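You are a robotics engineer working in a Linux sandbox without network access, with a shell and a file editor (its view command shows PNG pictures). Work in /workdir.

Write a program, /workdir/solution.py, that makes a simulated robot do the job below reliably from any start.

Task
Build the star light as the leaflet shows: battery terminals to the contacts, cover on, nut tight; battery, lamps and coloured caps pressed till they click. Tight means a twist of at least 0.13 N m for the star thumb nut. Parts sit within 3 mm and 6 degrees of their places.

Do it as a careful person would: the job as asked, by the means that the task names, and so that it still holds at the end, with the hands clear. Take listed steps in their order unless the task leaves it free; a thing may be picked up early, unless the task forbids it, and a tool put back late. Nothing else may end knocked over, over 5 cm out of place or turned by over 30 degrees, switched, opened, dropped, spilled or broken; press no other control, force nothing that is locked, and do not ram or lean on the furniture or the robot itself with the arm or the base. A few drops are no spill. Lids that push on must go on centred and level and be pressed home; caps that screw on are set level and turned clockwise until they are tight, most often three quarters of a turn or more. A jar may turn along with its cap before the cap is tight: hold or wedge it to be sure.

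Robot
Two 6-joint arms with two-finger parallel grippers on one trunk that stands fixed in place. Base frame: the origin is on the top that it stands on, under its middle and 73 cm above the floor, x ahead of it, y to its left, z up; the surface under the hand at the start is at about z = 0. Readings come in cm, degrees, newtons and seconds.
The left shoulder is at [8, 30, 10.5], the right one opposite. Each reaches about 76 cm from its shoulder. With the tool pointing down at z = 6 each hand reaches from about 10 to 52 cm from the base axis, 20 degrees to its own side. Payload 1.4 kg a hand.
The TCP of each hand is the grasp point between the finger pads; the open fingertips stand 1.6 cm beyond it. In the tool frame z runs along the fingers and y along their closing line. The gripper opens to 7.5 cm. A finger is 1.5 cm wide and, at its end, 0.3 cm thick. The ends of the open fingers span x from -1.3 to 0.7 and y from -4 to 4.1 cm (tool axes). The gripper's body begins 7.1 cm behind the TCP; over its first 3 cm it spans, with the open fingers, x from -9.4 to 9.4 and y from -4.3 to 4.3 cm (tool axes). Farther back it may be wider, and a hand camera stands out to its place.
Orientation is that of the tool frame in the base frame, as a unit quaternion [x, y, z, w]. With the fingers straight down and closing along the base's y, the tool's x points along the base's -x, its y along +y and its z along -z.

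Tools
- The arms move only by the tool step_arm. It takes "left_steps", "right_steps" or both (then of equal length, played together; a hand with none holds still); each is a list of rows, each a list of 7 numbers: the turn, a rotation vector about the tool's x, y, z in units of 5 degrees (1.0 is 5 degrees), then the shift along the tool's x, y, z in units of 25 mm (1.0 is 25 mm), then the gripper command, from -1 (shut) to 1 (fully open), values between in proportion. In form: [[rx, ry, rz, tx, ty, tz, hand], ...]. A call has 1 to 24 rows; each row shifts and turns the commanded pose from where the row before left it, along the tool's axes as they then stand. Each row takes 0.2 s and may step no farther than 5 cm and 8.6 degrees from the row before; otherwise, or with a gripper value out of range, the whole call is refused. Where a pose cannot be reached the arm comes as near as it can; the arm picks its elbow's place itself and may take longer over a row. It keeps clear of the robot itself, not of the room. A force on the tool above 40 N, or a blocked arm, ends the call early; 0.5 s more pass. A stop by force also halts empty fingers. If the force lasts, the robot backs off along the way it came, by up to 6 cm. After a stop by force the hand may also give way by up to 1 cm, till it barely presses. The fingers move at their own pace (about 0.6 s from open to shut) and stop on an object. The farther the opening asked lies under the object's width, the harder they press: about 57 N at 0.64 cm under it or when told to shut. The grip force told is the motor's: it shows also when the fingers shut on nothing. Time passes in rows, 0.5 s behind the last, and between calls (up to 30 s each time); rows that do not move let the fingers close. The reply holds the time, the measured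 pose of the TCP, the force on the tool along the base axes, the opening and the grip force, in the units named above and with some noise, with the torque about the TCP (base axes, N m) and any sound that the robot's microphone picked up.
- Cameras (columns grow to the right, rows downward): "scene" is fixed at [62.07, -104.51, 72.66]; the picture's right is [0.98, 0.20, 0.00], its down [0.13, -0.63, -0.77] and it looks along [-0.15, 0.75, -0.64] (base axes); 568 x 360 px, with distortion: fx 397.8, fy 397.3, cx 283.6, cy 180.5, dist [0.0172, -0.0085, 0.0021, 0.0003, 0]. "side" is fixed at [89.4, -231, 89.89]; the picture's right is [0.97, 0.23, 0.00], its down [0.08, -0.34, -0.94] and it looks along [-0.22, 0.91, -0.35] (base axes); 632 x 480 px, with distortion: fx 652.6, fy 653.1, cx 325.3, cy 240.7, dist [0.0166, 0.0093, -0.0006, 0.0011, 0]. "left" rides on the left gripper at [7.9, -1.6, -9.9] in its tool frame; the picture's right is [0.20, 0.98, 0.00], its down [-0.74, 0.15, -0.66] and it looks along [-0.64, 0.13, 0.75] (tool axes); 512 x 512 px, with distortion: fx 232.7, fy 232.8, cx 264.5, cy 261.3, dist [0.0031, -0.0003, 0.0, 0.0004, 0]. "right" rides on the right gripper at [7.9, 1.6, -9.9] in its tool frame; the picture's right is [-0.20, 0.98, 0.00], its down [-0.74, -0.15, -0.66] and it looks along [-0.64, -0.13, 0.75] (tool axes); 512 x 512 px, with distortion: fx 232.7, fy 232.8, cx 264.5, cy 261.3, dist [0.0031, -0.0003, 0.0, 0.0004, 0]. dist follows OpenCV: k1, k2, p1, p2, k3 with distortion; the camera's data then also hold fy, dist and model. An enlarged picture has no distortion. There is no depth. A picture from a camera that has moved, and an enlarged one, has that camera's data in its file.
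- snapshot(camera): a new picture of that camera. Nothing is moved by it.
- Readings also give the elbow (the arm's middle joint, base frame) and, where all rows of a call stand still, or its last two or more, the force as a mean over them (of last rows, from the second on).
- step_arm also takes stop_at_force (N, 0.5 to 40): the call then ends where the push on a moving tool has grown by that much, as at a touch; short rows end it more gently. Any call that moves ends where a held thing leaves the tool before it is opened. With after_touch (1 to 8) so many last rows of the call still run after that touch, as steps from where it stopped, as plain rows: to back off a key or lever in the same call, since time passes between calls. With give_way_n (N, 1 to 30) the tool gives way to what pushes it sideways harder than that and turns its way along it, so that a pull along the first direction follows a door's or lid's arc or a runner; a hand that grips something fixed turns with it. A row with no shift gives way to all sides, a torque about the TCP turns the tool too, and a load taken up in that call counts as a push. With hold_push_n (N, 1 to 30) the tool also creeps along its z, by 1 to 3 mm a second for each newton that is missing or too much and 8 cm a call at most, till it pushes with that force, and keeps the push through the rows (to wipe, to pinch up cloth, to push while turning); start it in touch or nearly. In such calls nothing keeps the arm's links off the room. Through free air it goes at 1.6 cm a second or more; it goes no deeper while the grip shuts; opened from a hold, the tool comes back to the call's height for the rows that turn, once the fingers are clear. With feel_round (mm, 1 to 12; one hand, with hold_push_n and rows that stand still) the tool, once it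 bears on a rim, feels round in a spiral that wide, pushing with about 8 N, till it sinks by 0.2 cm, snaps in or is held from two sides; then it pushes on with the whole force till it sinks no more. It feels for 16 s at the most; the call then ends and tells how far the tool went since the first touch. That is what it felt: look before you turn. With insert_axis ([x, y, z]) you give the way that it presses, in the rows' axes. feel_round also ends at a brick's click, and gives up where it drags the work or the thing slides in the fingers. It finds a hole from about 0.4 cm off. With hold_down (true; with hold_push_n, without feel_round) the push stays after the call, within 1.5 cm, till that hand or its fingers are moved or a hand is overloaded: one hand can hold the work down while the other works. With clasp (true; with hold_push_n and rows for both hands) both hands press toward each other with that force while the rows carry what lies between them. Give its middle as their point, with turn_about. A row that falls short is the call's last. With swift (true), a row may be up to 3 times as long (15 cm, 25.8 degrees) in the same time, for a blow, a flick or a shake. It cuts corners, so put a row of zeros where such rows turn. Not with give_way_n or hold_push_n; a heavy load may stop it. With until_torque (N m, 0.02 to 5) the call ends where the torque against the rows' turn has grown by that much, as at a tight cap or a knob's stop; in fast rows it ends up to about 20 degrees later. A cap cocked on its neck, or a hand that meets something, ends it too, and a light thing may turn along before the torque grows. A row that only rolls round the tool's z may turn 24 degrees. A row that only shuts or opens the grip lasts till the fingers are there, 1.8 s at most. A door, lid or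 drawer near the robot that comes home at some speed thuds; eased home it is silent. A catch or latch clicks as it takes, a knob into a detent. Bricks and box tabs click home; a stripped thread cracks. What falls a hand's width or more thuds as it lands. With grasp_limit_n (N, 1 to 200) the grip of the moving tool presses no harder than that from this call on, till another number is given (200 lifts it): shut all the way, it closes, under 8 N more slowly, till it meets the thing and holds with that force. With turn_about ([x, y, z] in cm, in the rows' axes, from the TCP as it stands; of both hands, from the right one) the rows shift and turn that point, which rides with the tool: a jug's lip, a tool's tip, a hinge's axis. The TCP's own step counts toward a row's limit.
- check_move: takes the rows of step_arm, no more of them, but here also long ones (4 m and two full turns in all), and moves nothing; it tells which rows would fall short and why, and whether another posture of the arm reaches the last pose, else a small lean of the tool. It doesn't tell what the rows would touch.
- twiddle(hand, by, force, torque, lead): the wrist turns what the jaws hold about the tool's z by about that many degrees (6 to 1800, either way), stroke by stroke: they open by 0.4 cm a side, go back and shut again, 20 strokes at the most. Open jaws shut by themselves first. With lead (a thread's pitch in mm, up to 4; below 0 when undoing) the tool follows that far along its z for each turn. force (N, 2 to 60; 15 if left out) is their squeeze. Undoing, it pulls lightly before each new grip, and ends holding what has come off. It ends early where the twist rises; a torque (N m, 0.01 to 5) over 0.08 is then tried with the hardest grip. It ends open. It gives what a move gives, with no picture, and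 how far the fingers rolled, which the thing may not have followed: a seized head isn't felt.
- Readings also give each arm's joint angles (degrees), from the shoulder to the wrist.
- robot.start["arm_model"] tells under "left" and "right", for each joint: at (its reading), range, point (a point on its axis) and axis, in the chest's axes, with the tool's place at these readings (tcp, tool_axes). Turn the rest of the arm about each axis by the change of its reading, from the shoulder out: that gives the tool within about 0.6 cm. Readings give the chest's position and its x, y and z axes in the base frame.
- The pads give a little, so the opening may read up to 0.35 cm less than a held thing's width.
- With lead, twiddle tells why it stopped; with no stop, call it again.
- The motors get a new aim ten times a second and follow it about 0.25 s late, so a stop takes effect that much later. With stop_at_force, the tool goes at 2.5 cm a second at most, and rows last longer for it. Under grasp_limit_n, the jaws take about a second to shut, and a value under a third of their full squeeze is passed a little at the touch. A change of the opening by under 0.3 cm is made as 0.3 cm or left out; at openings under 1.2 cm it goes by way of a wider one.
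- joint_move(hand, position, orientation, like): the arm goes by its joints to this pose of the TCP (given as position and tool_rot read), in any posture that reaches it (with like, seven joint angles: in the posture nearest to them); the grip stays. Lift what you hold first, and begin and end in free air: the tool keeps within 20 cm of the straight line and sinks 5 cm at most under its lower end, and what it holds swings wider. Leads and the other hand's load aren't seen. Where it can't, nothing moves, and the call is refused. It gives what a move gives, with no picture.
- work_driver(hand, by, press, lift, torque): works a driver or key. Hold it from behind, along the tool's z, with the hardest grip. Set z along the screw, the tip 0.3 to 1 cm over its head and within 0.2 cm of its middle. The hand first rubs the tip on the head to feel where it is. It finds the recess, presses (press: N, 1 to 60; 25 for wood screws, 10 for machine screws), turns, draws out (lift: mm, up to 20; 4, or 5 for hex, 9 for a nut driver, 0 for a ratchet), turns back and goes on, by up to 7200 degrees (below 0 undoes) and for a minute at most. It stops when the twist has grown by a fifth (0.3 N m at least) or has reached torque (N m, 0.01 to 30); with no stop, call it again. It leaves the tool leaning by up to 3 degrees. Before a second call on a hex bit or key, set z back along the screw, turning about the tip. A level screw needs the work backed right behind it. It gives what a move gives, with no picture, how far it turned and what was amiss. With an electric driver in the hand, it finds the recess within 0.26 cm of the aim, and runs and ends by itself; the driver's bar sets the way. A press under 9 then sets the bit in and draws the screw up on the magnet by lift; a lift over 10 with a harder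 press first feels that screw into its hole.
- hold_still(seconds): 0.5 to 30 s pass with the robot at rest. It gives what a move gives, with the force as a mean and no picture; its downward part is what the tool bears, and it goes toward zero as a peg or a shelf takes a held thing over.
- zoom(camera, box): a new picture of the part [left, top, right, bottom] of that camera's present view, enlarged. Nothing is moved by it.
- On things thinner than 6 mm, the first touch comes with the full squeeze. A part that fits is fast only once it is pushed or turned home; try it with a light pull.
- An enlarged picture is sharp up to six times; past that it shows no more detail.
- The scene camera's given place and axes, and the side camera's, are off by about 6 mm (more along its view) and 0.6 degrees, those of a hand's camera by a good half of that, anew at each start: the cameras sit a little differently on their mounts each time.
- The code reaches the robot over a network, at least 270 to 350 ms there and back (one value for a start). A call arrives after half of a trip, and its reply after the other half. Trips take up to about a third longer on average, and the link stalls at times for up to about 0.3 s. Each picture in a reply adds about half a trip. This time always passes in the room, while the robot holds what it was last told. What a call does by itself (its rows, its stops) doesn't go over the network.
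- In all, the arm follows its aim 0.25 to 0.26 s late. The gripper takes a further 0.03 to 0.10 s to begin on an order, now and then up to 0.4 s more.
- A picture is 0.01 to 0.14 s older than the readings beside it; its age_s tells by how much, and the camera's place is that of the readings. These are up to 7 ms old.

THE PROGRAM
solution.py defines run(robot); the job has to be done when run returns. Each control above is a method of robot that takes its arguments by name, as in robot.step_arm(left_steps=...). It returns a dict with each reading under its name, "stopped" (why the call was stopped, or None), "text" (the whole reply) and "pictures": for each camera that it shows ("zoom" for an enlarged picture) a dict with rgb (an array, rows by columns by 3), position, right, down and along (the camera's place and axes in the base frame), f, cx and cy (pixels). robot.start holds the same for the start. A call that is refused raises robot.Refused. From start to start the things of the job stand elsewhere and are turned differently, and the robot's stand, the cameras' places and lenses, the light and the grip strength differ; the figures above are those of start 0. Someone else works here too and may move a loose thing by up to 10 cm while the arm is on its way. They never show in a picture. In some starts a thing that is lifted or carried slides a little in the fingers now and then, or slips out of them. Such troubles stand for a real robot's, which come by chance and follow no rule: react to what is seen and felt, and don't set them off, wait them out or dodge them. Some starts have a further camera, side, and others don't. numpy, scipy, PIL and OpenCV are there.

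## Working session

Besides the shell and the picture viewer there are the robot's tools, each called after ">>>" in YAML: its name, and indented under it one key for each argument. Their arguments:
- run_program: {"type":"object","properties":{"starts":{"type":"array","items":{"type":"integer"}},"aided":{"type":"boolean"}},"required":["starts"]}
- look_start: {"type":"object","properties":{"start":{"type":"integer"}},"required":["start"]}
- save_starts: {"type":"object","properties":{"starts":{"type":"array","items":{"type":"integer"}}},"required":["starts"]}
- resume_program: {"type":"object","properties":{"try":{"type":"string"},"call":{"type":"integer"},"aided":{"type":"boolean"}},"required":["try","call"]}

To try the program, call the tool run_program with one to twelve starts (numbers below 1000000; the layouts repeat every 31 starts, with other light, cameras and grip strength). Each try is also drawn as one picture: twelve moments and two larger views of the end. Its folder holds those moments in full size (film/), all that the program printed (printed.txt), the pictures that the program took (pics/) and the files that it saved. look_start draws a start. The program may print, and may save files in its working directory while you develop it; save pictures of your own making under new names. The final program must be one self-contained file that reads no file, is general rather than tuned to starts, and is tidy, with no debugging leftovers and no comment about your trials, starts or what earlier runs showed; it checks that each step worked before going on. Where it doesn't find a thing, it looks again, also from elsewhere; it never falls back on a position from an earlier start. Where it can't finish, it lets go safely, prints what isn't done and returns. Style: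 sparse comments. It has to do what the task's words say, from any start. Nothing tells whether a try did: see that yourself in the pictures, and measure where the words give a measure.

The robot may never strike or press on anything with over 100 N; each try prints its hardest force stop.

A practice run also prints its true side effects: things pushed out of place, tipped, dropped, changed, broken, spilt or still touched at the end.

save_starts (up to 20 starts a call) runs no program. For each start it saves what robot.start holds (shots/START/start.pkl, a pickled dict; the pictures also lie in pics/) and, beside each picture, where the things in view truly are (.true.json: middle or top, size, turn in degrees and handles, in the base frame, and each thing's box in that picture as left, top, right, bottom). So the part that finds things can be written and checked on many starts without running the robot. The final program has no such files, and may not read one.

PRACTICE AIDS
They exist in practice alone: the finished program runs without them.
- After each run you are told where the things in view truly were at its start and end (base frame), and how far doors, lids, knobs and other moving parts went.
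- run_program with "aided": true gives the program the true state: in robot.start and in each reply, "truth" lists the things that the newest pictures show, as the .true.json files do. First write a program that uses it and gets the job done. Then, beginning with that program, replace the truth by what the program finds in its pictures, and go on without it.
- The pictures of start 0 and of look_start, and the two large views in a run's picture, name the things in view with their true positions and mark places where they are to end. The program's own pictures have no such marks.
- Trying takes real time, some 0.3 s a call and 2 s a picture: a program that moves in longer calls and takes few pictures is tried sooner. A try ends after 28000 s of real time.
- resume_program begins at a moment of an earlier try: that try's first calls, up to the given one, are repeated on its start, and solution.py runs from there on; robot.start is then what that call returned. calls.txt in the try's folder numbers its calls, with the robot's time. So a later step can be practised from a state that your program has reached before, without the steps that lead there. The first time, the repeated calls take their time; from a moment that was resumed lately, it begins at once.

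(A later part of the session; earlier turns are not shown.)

```bash
cd /workdir && cat src/k_fit.py src/l_job.py src/d_space.py
```

```text
# ------------------------------------------------------------ fitting parts

# The nut is turned in strokes from this roll of the wrist. The torque read includes the wrist's own friction.
FIRST_ROLL, STROKE, TIGHT = -100, 205, 0.28


class Fitter(Handler):
    """Brings parts to their places on the star and makes them fast."""

    def move_star(self, T):
        T = pose(rot(Z, heading(T[:3, 0])), (*T[:2, 3], 0))
        for part in self.parts:
            if part.place is not None:
                part.put(T @ inv(self.star.T) @ part.body.T)
        self.star = STAR.at(T)
        self.lay_ground()

    def sight(self, place):
        """Where a place lies as seen from here, and a close picture of it. The star may have slid on its board."""
        arm, whole = self.arm, self.arm.snapshot()
        load = [self.held.kind.shape.at(arm.T @ self.held.in_hand)] if self.held else []
        others = self.scenery()[1:] + load
        fit = Fit(self.star, [whole], others, [0.4, 0.4, 0.1, 0.3, 0.3, 1.5], reaches=(12, 6, 4), step=4)
        if fit.support < 0.5:
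            fit = Fit(self.star, [whole], others, [2, 2, 0.1, 0.3, 0.3, 10], reaches=(60, 40, 24, 12, 6, 4), step=4)
        if fit.support < 0.45:
            raise Trouble("the star was not seen")
        self.move_star(fit.T)
        point = apply(self.star.T, place[:3, 3])
        close = arm.zoom(point, 11)
        fit = Fit(STAR.at(fit.T), [whole, close.crop(point, 12, 35)], self.scenery()[1:] + load,
                  [0.15, 0.15, 0.1, 0.4, 0.4, 0.4], pose(p=point), (5, 4, 3), step=4)
        log('sight', round(fit.support, 2), fit.count, untwist(fit.T)); dump(close, 'sight', [STAR.at(fit.T)], self.scenery()[1:] + load)  #DBG
        return fit.T @ place, close

    def bring(self):
        """Holds the part above a free place; returns that, the tool's pose with the part seated, and the opening."""
        arm, part = self.arm, self.held
        kind = part.kind
        for _ in range(4):
            options = [(self.holding_at(self.goal(place), self.space(), FIRST_ROLL if kind is NUT else None), place)
                       for place in self.free_places(kind)]
            choice, place = min(options, key=lambda option: option[0].cost[0])
            log('bring', kind.name, [round(o[0].cost[0], 1) for o in options], choice.T[0][:3, 2])  #DBG
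            if not np.isfinite(choice.cost[0]):
                return None
            T, before = inv(SHORT) @ choice.T[0], part.in_hand
            if norm(untwist(inv(self.above(T, kind.hover)) @ arm.T) / (1.5, 1.5, 1.5, 12, 12, 12)) > 1:
                self.travel(self.above(T, kind.hover + 0.8))
            arm.aim(self.above(T, kind.hover), before[:3, 3])
            self.look_in_hand()
            if norm((part.in_hand - before)[:3, 3]) < 0.5 and angle_between(before[:3, 2], part.in_hand[:3, 2]) < 6:
                break
        P = inv(self.star.T @ place) @ T @ before
        P = self.sight(place)[0] @ P
        if kind.is_round:
            held = T[:3, :3] @ part.in_hand[:3, :3]
            P = pose(swing(held[:, 2], P[:3, 2]) @ held, P[:3, 3])
        return place, P @ inv(part.in_hand), choice.opening[0]

    def clicked(self):
        return "snap" in self.arm.heard

    def sink(self, T):
        """Lowers the held part into its place, feeling round for it if it bears on a rim."""
        arm, kind = self.arm, self.held.kind
        tip, arm.heard = apply(self.held.in_hand, kind.tip), ""
        if self.lower(T, tip, np.linspace(kind.hover, kind.entry + 0.35, int(kind.hover - kind.entry) + 2)[1:]):
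            for height in np.arange(kind.entry - 0.15, 0, -0.4):
                stopped = arm.aim(shift(z=height) @ T, tip, stop_at_force=8)
                log('  sink', round(height, 1), arm.miss(T, tip), round(arm.height_over(T, tip), 2), arm.reading('ft_force'))  #DBG
                if stopped or arm.height_over(T, tip) > height + 0.45:
                    break
        arm.push(5)
        log('  sunk', arm.miss(T, tip), round(arm.height_over(T, tip), 2), arm.reading('ft_force'))  #DBG
        for reach in (2.5, 4):
            if arm.height_over(T, tip) < kind.inside or self.clicked() or arm.width < EMPTY:
                break
            arm.push(8, 3, feel_round=reach)
            log('  felt', arm.miss(T, tip), round(arm.height_over(T, tip), 2), arm.reading('ft_force'))  #DBG
        self.check_grip()
        return arm.height_over(T, tip) < kind.inside + 0.15 or self.clicked()

    def press(self, forces):
        """Presses ever harder till the part clicks."""
        for force in forces:
            if self.clicked() or self.arm.push(force):
                break
            log('  press', force, self.arm.T[:3, 3], self.arm.reading('ft_force'), self.arm.width)  #DBG
        self.arm.push(2, 3)
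        return self.clicked()

    def press_home(self, part):
        """Presses a part that stands in its place with the shut fingertips."""
        arm, kind = self.arm, part.kind
        leans = np.array([np.eye(3)] + [rot(axis, angle) for axis in (X, Y) for angle in (12, -12)])
        turns = (rot(Z, np.arange(0, 10 if kind.is_round else 360, 10))[:, None] @ leans).reshape(-1, 3, 3)
        touches = pose(turns @ rot(X, 180), kind.shape.points[:, 2].max() * Z) @ pose(p=-TIPS)
        choice = Choice(arm, self.space(part), kind, self.goal(part.place), None, touches, np.zeros(len(touches)))
        k = np.argmin(choice.cost - 30 * choice.T[:, 2, 2] ** 2)
        if not np.isfinite(choice.cost[k]):
            raise Trouble(f"no way to press the {kind.name}")
        T, arm.opening = inv(self.goal(part.place)) @ choice.T[k], 0
        self.travel(self.above(choice.T[k], 2.5))
        T, arm.heard = self.check_seat(part) @ T, ""
        self.lower(T, TIPS, (1.3, 0.5))
        part.fitted = self.press((8, 16, 24, 30))
        log('  pressed', arm.miss(T, TIPS))  #DBG
        self.lift(3)
        if not part.fitted:
            if part.failures % 3 == 2:
                part.place = None
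            raise Trouble(f"the {kind.name} did not click")

    def stroke(self, T, axis):
        """Turns the gripped nut clockwise; the push keeps the star from turning along. Tells if it is tight."""
        arm, angles = self.arm, np.linspace(0, STROKE, 42)
        arm.push(6, 4)
        T = shift(z=arm.miss(T, PADS)[2]) @ T
        path = arm.joints(pose(p=axis) @ pose(rot(Z, -angles)) @ pose(p=-axis) @ T, True)
        stopped = arm.follow(path[1:], until_torque=0.18, hold_push_n=6)
        log('  stroke', arm.miss(T, PADS), arm.reading('torque'), arm.width, arm.q[5])  #DBG
        for _ in range(8 if stopped and arm.width > EMPTY else 0):
            arm.send([(0, 0, 0, 0, 0, 3)] + [(0,) * 6] * 2, hold_push_n=6)
            log('  twist', arm.reading('torque'), arm.width, arm.q[5])  #DBG
            if arm.reading("torque")[2] > TIGHT:
                return True
        return False

    def tighten(self, nut):
        arm = self.arm
        R = self.holding_at(self.goal(nut.place), self.space(), FIRST_ROLL).T[0][:3, :3]
        R = rot(Z, heading(R[:, 0])) @ rot(X, 180)
        for _ in range(20):
            T = arm.T
            if self.stroke(T, apply(T, nut.in_hand[:3, 3])):
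                return True
            arm.set_opening(4)
            self.held, nut.in_hand = None, shift(*nut.in_hand[:2, 3], 1.25)
            T = pose(R, nut.body.p) @ inv(nut.in_hand)
            T[2, 3] = nut.place[2, 3] + 1.25
            angles = np.linspace((heading(R[:, 0]) - heading(arm.T[:3, 0])) % 360, 0, 42)
            arm.follow(arm.joints(pose(p=nut.body.p) @ pose(rot(Z, -angles)) @ pose(p=-nut.body.p) @ T, True))
            T = pose(R, self.sight(nut.place)[0][:3, 3]) @ inv(nut.in_hand)
            arm.aim(T, PADS)
            log('  regrip', arm.miss(T, PADS))  #DBG
            arm.set_opening(0, grasp_limit_n=NUT.squeeze)
            if arm.width < 1.8:
                raise Trouble("the nut was not gripped")
            self.held = nut
        return False

    def check_seat(self, part):
        """Looks whether a part is in its place; returns that place as seen from here."""
        goal, view = self.sight(part.place)
        kind, others = part.kind, self.scenery(part)
        views = [view.crop(goal[:3, 3], 2 * kind.radius + 4, 45 / kind.radius ** 0.7)]
        fit = rated(Fit(kind.shape.at(goal), views, others, [0.2, 0.2, 0.2, 3, 3, 3], reaches=(16, 8, 4, 3), step=4),
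                    kind, views, others)
        off = untwist(inv(goal) @ fit.T)
        log('sits', kind.name, round(fit.merit, 2), round(fit.support, 2), off); dump(view, 'sits', [kind.shape.at(fit.T)], others)  #DBG
        if fit.merit < 0.25 or norm(off[:2]) > 0.4 or norm(off[3:5]) > 10:
            part.place = None
            self.confirm(part)
            raise Trouble(f"the {kind.name} does not sit right")
        return goal

    def fit(self):
        """Puts the held part in its place; tells whether that could be tried in this grip."""
        part, brought = self.held, self.bring()
        if brought is None:
            return False
        kind, (place, T, opening) = part.kind, brought
        if not self.sink(T):
            raise Trouble(f"the {kind.name} did not go in")
        part.place = place
        part.put(self.star.T @ place)
        if kind is NUT:
            self.screw_home(part)
            return True
        home = kind is COVER or self.press((12, 19) if T[2, 2] < -0.94 else ())
        self.let_go(opening)
        if home:
            self.check_seat(part)
            part.fitted = True
        return True

    def screw_home(self, nut):
        if not self.held:
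            self.take_hold(nut)
        tight = self.tighten(nut)
        self.let_go(4)
        self.check_seat(nut)
        if not tight:
            raise Trouble("the nut is not tight")
        nut.fitted = True

    def take_hold(self, nut):
        arm = self.arm
        choice = Choice(arm, self.space(nut), NUT, self.goal(nut.place), self.final_grips(NUT), roll=FIRST_ROLL)
        k = np.argmin(choice.cost + NUT.grip_costs)
        if not np.isfinite(choice.cost[k]):
            raise Trouble("no grip on the nut")
        arm.opening, T = choice.opening[k], shift(z=-0.15) @ choice.T[k]
        self.travel(self.above(T, 4.5))
        T = inv(nut.body.T) @ T
        seen = self.sight(nut.place)[0]
        self.grasp(nut, nut.body.T @ T, choice.opening[k], NUT.widths[k], seen @ inv(nut.body.T))
# ---------------------------------------------------------------- the job

class Builder(Fitter):
    """Works through the leaflet's steps."""

    def advance(self, todo):
        """Does the next thing that one of these parts needs."""
        if self.held:
            if self.held not in todo or not self.fit():
                self.set_down()
        elif lost := [part for part in self.missing() if not part.searched]:
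            self.survey(lambda: all(part.body for part in lost), 5)
            for part in lost:
                part.searched = not part.body
        elif placed := [part for part in todo if part.place is not None]:
            self.current = placed[0]
            (self.screw_home if placed[0].kind is NUT else self.press_home)(placed[0])
        elif seen := [part for part in todo if part.body]:
            costs = [self.plan(part)[0] + 3 * part.failures for part in seen]
            self.current = seen[np.argmin(costs)]
            log('CHOOSE', self.current.kind.name, np.array(costs))  #DBG
            if not self.pick(self.current):
                self.set_down()
        else:
            self.survey(lambda: any(part.body for part in todo))
            if not any(part.body for part in todo):
                raise Trouble(f"the {todo[0].kind.name} was not found")

    def recover(self):
        """Gets the hand free after a step went wrong."""
        arm, part = self.arm, self.held
        arm.send(np.zeros((4, 6)))
        if part and (arm.width < EMPTY or part.place is not None):
            if part.place is None:
                part.last_seen = apply(arm.T, PADS)
            self.held = None
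        if not self.held and arm.opening == 0 and arm.width > EMPTY:
            arm.set_opening(min(arm.width + 1, FULL_OPEN))
        if (height := apply(arm.T, TIPS)[2]) < 9:
            self.lift(min(10 - height, 4.5))

    def complete(self, group):
        troubles = 0
        for _ in range(12 * len(group) + 12):
            todo = [part for part in group if not part.fitted]
            if not todo or troubles > 5 + 2 * len(group):
                break
            self.current = self.held or todo[0]
            try:
                self.advance(todo)
                checkpoint(self, [p.kind.name for p in self.parts if p.fitted][-1:])  #DBG
            except Trouble as trouble:
                log('TROUBLE', trouble); print('trouble:', trouble)  #DBG
                troubles += 1
                self.current.failures += 1
                self.recover()
        return all(part.fitted for part in group)

    def steps(self):
        return self.parts[:1], self.parts[1:2], self.parts[2:3], self.parts[3:8], self.parts[8:]

    def build(self):
        self.park_other_arm()
        self.calibrate()
        self.survey(lambda: not self.missing())
        checkpoint(self, 'surveyed')  #DBG
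        all(self.complete(group) for group in self.steps())
# -------------------------------------------------------------- free space

CELL, CORNER, CELLS = 0.2, np.array([-70.0, -70.0]), np.array([700, 600])
# Room kept free behind the board for the leaflet and the things that stand beside it.
KEEP_OUT = Body([Solid(np.vstack([box(-5, 45, 19.5, 50, 0, 0.1), box(-5, 45, 29.5, 50, 32, 32.1)]), None, False),
                 Solid(box(-34, -17, 25, 50, 0, 14.5), None, False),
                 Solid(box(-17, -4, 25.5, 50, 0, 9.5), None, False)])
# The robot's mast and the arms' feet, in the base frame.
STAND = Body([Solid(lathe([(4.7, 0), (4.7, 3.6)]), GREY, False),
              Solid(np.vstack([lathe([(3.3, 0), (3.3, 9)]), lathe([(2.5, 45)], (-10, 0))]), BLACK, False)]
             + [Solid(piece + (6, y, 0), BLACK, False) for y in (30, -30)
                for piece in (box(-4, 4, -10.2, 10.2, 0, 1), lathe([(5, 0), (5, 16)]))])


def stamp(heights, body):
    back = inv(body.T)
    for solid in body.solids:
        corners = (apply(body.T, solid.points)[:, :2] - CORNER) / CELL
        low, high = (np.clip(c, 0, CELLS).astype(int) for c in (corners.min(0), corners.max(0) + 2))
        xs, ys = ((np.arange(low[k], high[k]) * CELL + CORNER[k]).astype(np.float32) for k in (0, 1))
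        top, bottom = (np.full((len(xs), len(ys)), v, np.float32) for v in (np.inf, -np.inf))
        for a, b, c, d in (solid.planes @ back).astype(np.float32):
            level = -(a * xs[:, None] + b * ys + d) / (c if abs(c) > 1e-4 else 1e-4)
            top, bottom = (top, np.maximum(bottom, level)) if c < -1e-4 else (np.minimum(top, level), bottom)
        patch = heights[low[0]:high[0], low[1]:high[1]]
        patch[:] = np.where(top >= bottom, np.maximum(patch, top), patch)
    return heights


def lookup(heights, points):
    cells = np.rint((np.nan_to_num(points[..., :2]) - CORNER) / CELL).astype(int)
    return heights[np.clip(cells[..., 0], 0, CELLS[0] - 1), np.clip(cells[..., 1], 0, CELLS[1] - 1)]


def skin(points, spacing):
    """Points spread over the convex hull of some corners, the corners among them."""
    corners = np.asarray(points, float)
    cloud = [corners]
    for a, b, c in corners[ConvexHull(corners).simplices]:
        n = int(max(norm(b - a), norm(c - a), norm(c - b)) / spacing * 2) + 1
        u, v = grid(range(n + 1), range(n + 1)) / n
        cloud.append((a + u[:, None] * (b - a) + v[:, None] * (c - a))[u + v <= 1.001])
    cloud = np.vstack(cloud)
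    first = np.unique(np.rint(cloud / spacing), axis=0, return_index=True)[1]
    return np.vstack([corners, cloud[first[first >= len(corners)]]])


BLADE, ROOT = (skin(piece, spacing) for piece, spacing in zip(finger_points(1, 0), (0.45, 1.4)))
HOUSING = np.vstack([skin(piece, 1.8) for piece in (
    box(-9.5, 0.7, -4.4, 4.4, -9, -6.9), lathe([(3.4, -18), (3.4, -9)], (-4.4, 0), 8),
    apply(pose(rot(Z, 11.5) @ rot(Y, -41), (7.9, 1.6, -9.9)), box(-1.1, 1.1, -1.1, 1.1, -2.1, 0.1)),
    [*box(7, 8, 1, 2, -11, -10), *box(-2, -1, 0.5, 1.5, -16, -14)])])


def on_fingers(T, points, gap):
    """Some points of each finger, for tool poses and openings."""
    half = (np.asarray(gap) / 2)[..., None, None] * T[..., None, :3, 1]
    return np.concatenate([apply(T, points) + half, apply(T, points * (1, -1, 1)) - half], -2)


class Space:
    """A height map of all that stands on the table; the hand has to stay above it."""

    def __init__(self, ground, bodies):
        self.heights, self.layers = ground.copy(), {}
        for body in bodies:
            stamp(self.heights, body)

    def room(self, points, margin):
        """The least height of each set of points over what lies within the margin of them."""
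        size = 2 * int(round(margin / CELL)) + 1
        if size not in self.layers:
            shape = cv2.MORPH_ELLIPSE if size < 20 else cv2.MORPH_RECT
            self.layers[size] = cv2.dilate(self.heights, cv2.getStructuringElement(shape, (size, size)))
        return (points[..., 2] - lookup(self.layers[size], points)).min(-1, initial=np.inf)

    def hand_rooms(self, T, width, opening, margin):
        """The room under the gripper's body and under its fingers, as they close from `opening` over a width."""
        body = np.minimum(self.room(apply(T, HOUSING), margin + 0.8),
                          self.room(on_fingers(T, ROOT, width + opening / 2), margin + 0.6 + opening / 4))
        gaps = {0, opening}
        return body - 0.2, np.min([self.room(on_fingers(T, BLADE, width + gap), margin) for gap in gaps], 0)

    def link_room(self, joints):
        share = np.linspace(0, 1, 6)[:, None]
        forearm = joints[..., :1, :] * (1 - share) + joints[..., 1:2, :] * share
        return self.room(np.concatenate([forearm, joints[..., 2:, :]], -2), 4.4) - 4.5
```

```bash
cd /workdir && cat build.py dev/exp.py dev/lib2.py dev/fake.py dev/t30.py L; cat src/b_models.py
```

```text
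import glob,sys,re
src="\n\n".join(open(f).read().rstrip()+"\n" for f in sorted(glob.glob('/workdir/src/*.py')))
open('/workdir/dev/core.py','w').write(src.replace('DEG = np.pi / 180','from lib2 import log, dump, checkpoint\nDEG = np.pi / 180'))
clean="".join(l for l in src.splitlines(True) if '#DBG' not in l)
open('/workdir/dev/clean.py','w').write(clean)
if 'sol' in sys.argv: open('/workdir/solution.py','w').write(clean)
from lib2 import *
from core import *
import lib2
def show(b,tag,T,pt=np.array([0,0,1.])):
    a=b.arm;log(tag,'miss',a.miss(T,pt),'rot',untwist(inv(T)@a.T)[3:],'F',a.reading('ft_force'),'w',a.width)
def text(b): log('   TEXT',b.arm.reply['text'].replace('\n',' | ')[:900]);log('   KEYS',list(b.arm.reply))
def snap(b,tag,p,span=10):
    import cv2,util
    v=b.arm.zoom(np.array(p,float),span);cv2.imwrite(f'd{lib2.REC.n-1:04d}_{tag}.jpg',util.u8(v));return v
def side(b,tag,p,cam='scene',half=30):
    import cv2
    v=View(b.robot.start['pictures'][cam]|{'rgb':np.zeros((360,568,3),np.uint8)});x,y=v.project(apply(b.arm.kit,np.array(p,float)))
    r=b.robot.zoom(camera=cam,box=[int(x-half*1.5),int(y-half),int(x+half*1.5),int(y+half)]);cv2.imwrite(f'd{lib2.REC.n-1:04d}_{tag}.jpg',r['pictures']['zoom']['rgb'][:,:,::-1])
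def fetch(b,part,goals):
    for _ in range(4):
        if b.pick(part,goals): return
        b.set_down(goals)
def begin(robot,cls):
    robot=Rec(robot);b=robot.bench=cls(robot)
    b.park_other_arm();b.calibrate();b.survey(lambda: not b.missing());checkpoint(b,'surveyed');return b
def tx(b): 
    r=b.arm.reply;log('   R',{k.replace('right_',''):v for k,v in r.items() if not k.startswith('left') and k not in('truth','text','pictures','chest position','chest axes','right_elbow','right_tool_rot','clock','right_ft_force','right_position')})
def truth(b,*names):
    r=b.robot.snapshot(camera='right');t=r.get('truth')
    if isinstance(t,dict): t=sum((v for v in t.values() if isinstance(v,list)),[])
    log('   TRUTH',[(x['name'][-9:],x['centre'],x['yaw'],x['tilt']) for x in t if any(n in x['name'] for n in names) and abs(x['centre'][0]-42.5)<13 and abs(x['centre'][1]+18)<13])
import sys,pickle,time,os
sys.path[:0]=['/workdir/dev']
import numpy as np
np.set_printoptions(suppress=True,linewidth=250,precision=2)
_log=None;REC=None
def log(*a):
    global _log
    if REC is None:
        if os.environ.get('V'): print(*a)
        return
    if _log is None: _log=open('log.txt','w')
    print(f'[{REC.n-1} {REC.clock:.0f}s]',*a,file=_log,flush=True)
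def dump(v,name,bodies,others,**kw):
    if REC is None: return
    import cv2,util
    im=util.draw(v,bodies,others,1,step=6);cv2.imwrite(f'd{REC.n-1:04d}_{name}.jpg',im)
    pickle.dump(dict(kw,png=cv2.imencode('.png',util.u8(v))[1],T=v.T,f=v.f,centre=v.centre,tool=v.hand[0].T,gap=REC.gap,gain=REC.bench.arm.gain,bodies=[b.T for b in bodies],parts=[(p.kind.name,p.body and p.body.T) for p in REC.bench.parts]),open(f'd{REC.n-1:04d}_{name}.pkl','wb'))
class Rec:
    """wraps robot, records all replies (pictures lie in pics/)"""
    def __init__(s,robot):
        global REC
        REC=s;s.robot=robot;s.start=robot.start;s.Refused=robot.Refused;s.n=0;s.f=open('calls.pkl','wb');s.clock=0;s.gap=7.5;s.save('start',{},robot.start)
    def save(s,name,kw,r):
        d={k:v for k,v in r.items() if k!='pictures'};d['pictures']={k:{a:b for a,b in v.items() if a!='rgb'} for k,v in r.get('pictures',{}).items()}
        pickle.dump((s.n,name,kw,d),s.f);s.f.flush();s.n+=1;s.last=r;s.clock=r.get('clock',s.clock);s.gap=r.get('right_grip_width',s.gap)
        if r.get('stopped'): log('   STOP',name,r['stopped'])
        for k,v in r.items():
            if 'sound' in k or 'hear' in k or 'micro' in k: log('   SOUND',k,v)
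    def __getattr__(s,name):
        def call(**kw):
            r=getattr(s.robot,name)(**kw);s.save(name,kw,r);return r
        return call
def checkpoint(b,tag=''):
    if REC is None: return
    a,c=b.arm,b.calibration
    st=dict(n=REC.n,start=REC.start,arm={k:v for k,v in vars(a).items() if k not in('robot',)},cal={k:v for k,v in vars(c).items() if k!='arm'},
        parts=[{k:(v.T if k=='body' and v else v) for k,v in vars(p).items() if k!='kind'} for p in b.parts],held=b.held and b.parts.index(b.held),perches=b.perches,lookouts=None,star=b.star.T)
    st['start']={**REC.start,'pictures':{k:{**v,'rgb':np.zeros(v['rgb'].shape[:2]+(0,),np.uint8)} for k,v in REC.start['pictures'].items()}}
    pickle.dump(st,open(f'cp{REC.n-1}.pkl','wb'));log('CHECKPOINT',tag)
def restore(robot,cls,path,n=None):
    import core
    st=pickle.load(open(path,'rb'));r=Rec(robot);r.start=st['start'];r.n=st['n'] if n is None else n+1;b=r.bench=cls(r);vars(b.arm).update(st['arm'])
    if 'right_position' in robot.start: b.arm.reply=robot.start
    b.calibration=core.Calibration.__new__(core.Calibration);vars(b.calibration).update(st['cal'],arm=b.arm)
    for p,d in zip(b.parts,st['parts']):
        vars(p).update(d);p.body=None if d['body'] is None else p.kind.shape.at(d['body'])
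        if p.place is not None: p.place=min(p.kind.places,key=lambda x:np.abs(x-p.place).sum())
    b.held=None if st['held'] is None else b.parts[st['held']];b.perches=st['perches'];b.lookouts=st['lookouts'];b.star=core.STAR.at(st.get('star',np.eye(4)));b.lay_ground()
    return b
from util import *
class FakeRobot:
    def __init__(s,n): s.start=pickle.load(open(f'/workdir/shots/{n}/start.pkl','rb'))
LAY=pickle.load(open('/workdir/dev/layouts.pkl','rb'))
def fake_bench(n,seed=0,cls=None):
    b=(cls or Bench)(FakeRobot(n));K=b.arm.kit=true_kit(f'start{n}');b.lay_ground();rng=np.random.default_rng(seed);b.parts=[]
    for t in LAY[n]:
        k=kind_of(t['name']);p=apply(inv(K),np.array(t['centre']));part=Part(k);yaw=t['yaw']+45
        if k.is_round: R=rot(Z,yaw+rng.choice([90,-90]))@rot(Y,t['tilt'])
        else: R=rot(Z,yaw)
        if t['tilt'] not in (0,90):
            d=terrain(b.ground,p[:2],k.radius+.3)[1]
            if d is not None: R=rot(Z,heading(d)+180*(t['tilt']<90))@rot(Y,t['tilt']) if k.is_round else rot(np.cross(Z,d),t['tilt'])@R
        part.body=k.shape.at(pose(R,p));b.parts.append(part)
    return b
from fake import *
import core
def grips(kind,asks,heights,depths,step=7.5):
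    G=[];W=[];tag=[]
    for a in asks:
        c=rot(X,a)@Y;ext=kind.shape.points@c
        for h in heights if abs(a)<35 else [None]:
            for dp in depths:
                touched=[kind.shape.points[np.abs(ext-e)<.02].mean(0) for e in (ext.min(),ext.max())]
                mid=np.mean(touched,0) if h is None else h*Z
                ang=np.arange(0,360,step)
                G.append(pose(swing(Y,c)@rot(Y,ang),mid)@shift(z=-dp));W+=[np.ptp(ext)]*len(ang);tag+=[(a,h,dp)]*len(ang)
    return np.vstack(G),np.array(W),tag
for n in (13,14,21,26,29,30,16,9,11,8):
    b=fake_bench(n,cls=Builder);a=b.arm
    caps=sorted([p for p in b.parts if 'cap' in p.kind.name],key=lambda p:norm((apply(a.kit,p.body.p)-a.base)[:2]))
    b.parts=caps
    while len(b.parts)>2: b.parts.pop(0)
    for p in list(b.parts):
        r=norm((apply(a.kit,p.body.p)-a.base)[:2])
        if r>66.5:
            sp=b.space(p);c0=(Choice(a,sp,p.kind,p.body.T).cost+p.kind.grip_costs).min()
            G,W,tag=grips(p.kind,(0,15,-15,30,-30,45,-45,60,-60,75,-75),(-1.6,-.4,.9),(1.1,))
            T=levelled(p.kind,p.body.T)@pose(rot(Z,np.arange(0,360,5)))@G[:,None]
            ok=(T[...,2,2]<-.2)&(np.abs(T[...,2,1])<.85);at=np.argwhere(ok);q=a.joints(T[ok]);lw=a.leeway(q);at,q,lw=at[lw>1.5],q[lw>1.5],lw[lw>1.5];P=T[tuple(at.T)]
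            br,fr=sp.hand_rooms(P,W[at[:,0]],.7,.2);g=np.nonzero((br>.1)&(fr>.1))[0]
            s=f'{n} {p.kind.name} r{r:.1f} now {c0:.1f} wide {len(g)}'
            for ask in (0,15,30,45,60,75):
                gg=[k for k in g if abs(tag[at[k,0]][0])==ask]
                if gg:
                    k=max(gg,key=lambda k:min(br[k],1)+min(fr[k],.5)+min(lw[k],12)/12-abs(P[k,2,1]))
                    s+=f'\n     {len(gg)} {tag[at[k,0]]} tilt{np.degrees(np.arccos(-P[k,2,2])):.0f} yz{P[k,2,1]:.2f} lw{lw[k]:.0f} br{br[k]:.1f} fr{fr[k]:.1f} W{W[at[k,0]]:.1f}' if c0>11 else ''
            print(s)
        b.parts.remove(p)
#!/bin/bash
# L run_start [from-pattern]
f=/workdir/runs/$1/log.txt
sed -n "/${2:-CHECKPOINT surveyed}/,\$p" $f | sed 's/np.float64//g; s/  */ /g' | cut -c1-${3:-220}
# ------------------------------------------------------------------ models

# Colours as they look once the mat is balanced to MAT.
MAT, WOOD, GOLD, WHITE = (115, 125, 128), (215, 190, 135), (185, 155, 65), (220, 220, 205)
GREY, BLACK, METAL = (135, 137, 137), (50, 50, 50), (141, 143, 145)
COLLAR, CREAM, BRASS = (215, 219, 217), (218, 217, 185), (186, 154, 68)
TEAL, NAVY, BAND = (77, 172, 172), (45, 105, 148), (210, 180, 65)
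CAP_COLOURS = {"red": (209, 67, 58), "green": (86, 169, 89), "yellow": (224, 197, 67),
               "blue": (69, 123, 193), "pink": (208, 129, 159)}

# The kit's frame lies under the star's middle, x towards the stud, y away from the label.
BOARD_TOP, FLOOR, WALL_TOP, SOCKET_TOP, STUD_TOP = 0.9, 2.5, 3.15, 3.71, 5.7
STUD_X, SOCKET_RING = 2.8, 8.84
# The leaflet's view from above: direction of each colour's socket.
SOCKETS = {"red": 90, "green": 18, "yellow": -54, "blue": -126, "pink": 162}


class Solid:
    """A convex piece of one colour; traced pieces give edges to fit on."""

    def __init__(self, points, colour, traced=True):
        self.points, self.colour, self.traced = np.array(points, float), colour, traced
        hull = ConvexHull(self.points)
        self.planes = np.unique(hull.equations.round(6), axis=0)
        edges = np.array([(*np.delete(corners, k), i, j)
                          for i, corners in enumerate(hull.simplices) for k, j in enumerate(hull.neighbors[i])
                          if j > i and hull.equations[i, :3] @ hull.equations[j, :3] < 0.9999])
        self.ends, self.sides = edges[:, :2], hull.equations[edges[:, 2:]]
        self.middle = self.points.mean(0)
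        self.radius = norm(self.points - self.middle).max()


class Body:
    def __init__(self, solids, T=np.eye(4)):
        self.solids, self.T = solids, T

    @property
    def p(self):
        return self.T[:3, 3]

    @cached_property
    def points(self):
        return np.vstack([s.points for s in self.solids])

    def at(self, T):
        return Body(self.solids, T)


def box(x0, x1, y0, y1, z0, z1):
    return grid((x0, x1), (y0, y1), (z0, z1)).T


def lathe(profile, at=(0, 0), sides=24):
    a = np.arange(sides) * 2 * np.pi / sides
    return np.vstack([np.c_[at[0] + r * np.cos(a), at[1] + r * np.sin(a), np.full(sides, z)] for r, z in profile])


def polar(radius, angle):
    return radius * np.array([np.cos(angle * DEG), np.sin(angle * DEG)])


def star_solids():
    rim = [polar(7.93 if k % 2 else 15.85, 90 + 36 * k) for k in range(10)]
    solids = []
    for k, a in enumerate(rim):
        b = rim[k - 1]
        n = 0.145 * unit((b - a)[::-1] * (1, -1))
        solids.append(Solid([(*(e + s * n), z) for e in (a, b) for s in (1, -1) for z in (0.97, WALL_TOP)], GOLD))
        if k % 2 == 0:
            kite = (a, b, rim[k + 1], (0, 0))
            solids.append(Solid([(*e, z) for e in kite for z in (BOARD_TOP, FLOOR)], WHITE, False))
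    for angle in SOCKETS.values():
        ring = [(1.55, FLOOR), (1.55, SOCKET_TOP - 0.17), (1.38, SOCKET_TOP)]
        solids.append(Solid(lathe(ring, polar(SOCKET_RING, angle)), GREY))
    for piece in ((-3.7, 1.82, 1.365, 1.61), (-3.7, 1.82, -1.61, -1.365), (1.58, 1.82, -1.61, 1.61)):
        solids.append(Solid(box(*piece, FLOOR, 2.87), BLACK))
    return solids + [
        Solid(box(-3.7, -3.4, -1.78, 1.78, FLOOR, 3.85), None, False),
        Solid(box(-1.4, 1.4, -7.32, -5.83, FLOOR, FLOOR + 0.15), BLACK),
        Solid(lathe([(0.245, FLOOR), (0.245, STUD_TOP - 0.2), (0.15, STUD_TOP)], (STUD_X, 0), 12), (165, 165, 165))]


def board_solids():
    return [Solid(box(-33.5, 33.5, -14.7, 16.85, 0.8, BOARD_TOP), MAT),
            Solid(box(-33.75, 33.75, -14.9, 17.05, 0, 0.8), (170, 130, 80), False),
            Solid(box(-33.4, -10.64, 10.86, 13.5, BOARD_TOP, 2.1), WOOD),
            Solid(box(-100, 61, -41, 39, -2, 0), WOOD, False)]


def lamp_solids():
    """Round parts have their axis along z, a lamp or cap with its dome upwards."""
    return [Solid(lathe([(0.375, -1.49), (0.495, -1.39), (0.495, -0.5)]), METAL),
            Solid(lathe([(0.785, -0.5), (0.785, 0.56)]), COLLAR),
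            Solid(lathe([(0.655, 0.56), (0.655, 0.82), (0.58, 1.1), (0.42, 1.33), (0.15, 1.46)]), CREAM)]


def cap_solids(colour):
    return [Solid(lathe([(1.915, -2.24), (1.915, 1.07), (1.61, 1.75), (0.8, 2.28)]), colour),
            Solid(lathe([(1.62, -2.26), (1.62, -2.23)]), np.multiply(colour, 0.4))]


def nut_solids():
    return [Solid(lathe([(1.178, -0.7), (1.178, 0.7)]), BRASS),
            Solid(lathe([(0.277, -0.71), (0.277, 0.71)], sides=12), (55, 40, 15))]


def battery_solids():
    """The terminals point along -x."""
    block = np.vstack([box(0.11 * x - 2.0, 2.39 - 0.11 * x, 0.11 * y - 1.27, 1.27 - 0.11 * y, 0.11 * z - 0.86,
                           0.86 - 0.11 * z) for x, y, z in 1 - np.eye(3)])
    band = np.minimum(block[block[:, 2] > 0] * 1.004, (-1.05, 2, 2))
    studs = [Solid(lathe([(r, -2.39), (r, -2)], (0, y), 12)[:, ::-1], METAL) for r, y in ((0.4, 0.64), (0.3, -0.645))]
    return [Solid(block, NAVY), Solid(band, BAND)] + studs


def cover_solids():
    return [Solid(box(-4, 4, -2, 2, -1.15, 1.15), TEAL),
            Solid(lathe([(0.355, 1.14), (0.355, 1.16)], (STUD_X, 0), 12), (20, 45, 45))]


def finger_points(side, gap):
    """Corners of a finger's blade and of its root, in the tool's frame."""
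    blade = [(0.45, 0, 1.6), (-0.55, 0, 1.6), (0.45, 0.3, 1.6), (-0.55, 0.3, 1.6), (0.55, 0.2, -3.4),
             (-5.0, 0.2, -3.4), (0.55, 1.9, -3.4), (-5.0, 1.9, -3.4)]
    root = blade[4:] + [(x, y, z) for x in (0.55, -9.5) for y in (0.4, 3.1) for z in (-5.1, -6.9)]
    return [(np.array(piece) + (0, gap / 2, 0)) * (1, side, 1) for piece in (blade, root)]


def fingertip_solids(gap):
    end, waist, root = (box(x, 0.47, *y, z, z) + (0, gap / 2, 0) for x, y, z in (
        (-0.55, (0.07, 0.27), 1.58), (-2.4, (0.1, 0.76), -0.6), (-5, (0.2, 1.8), -3.4)))
    return [Solid(np.vstack([waist, piece]) * (1, side, 1), BLACK, piece is end)
            for piece in (end, root) for side in (1, -1)]


def hand_solids(gap):
    pieces = finger_points(1, gap) + finger_points(-1, gap) + [box(-9.5, 0.7, -4.5, 4.5, -14, -6.2)]
    return [Solid(piece, BLACK, False) for piece in pieces]


STAR, BOARD = Body(star_solids()), Body(board_solids())
KIT = Body(STAR.solids + BOARD.solids)
```

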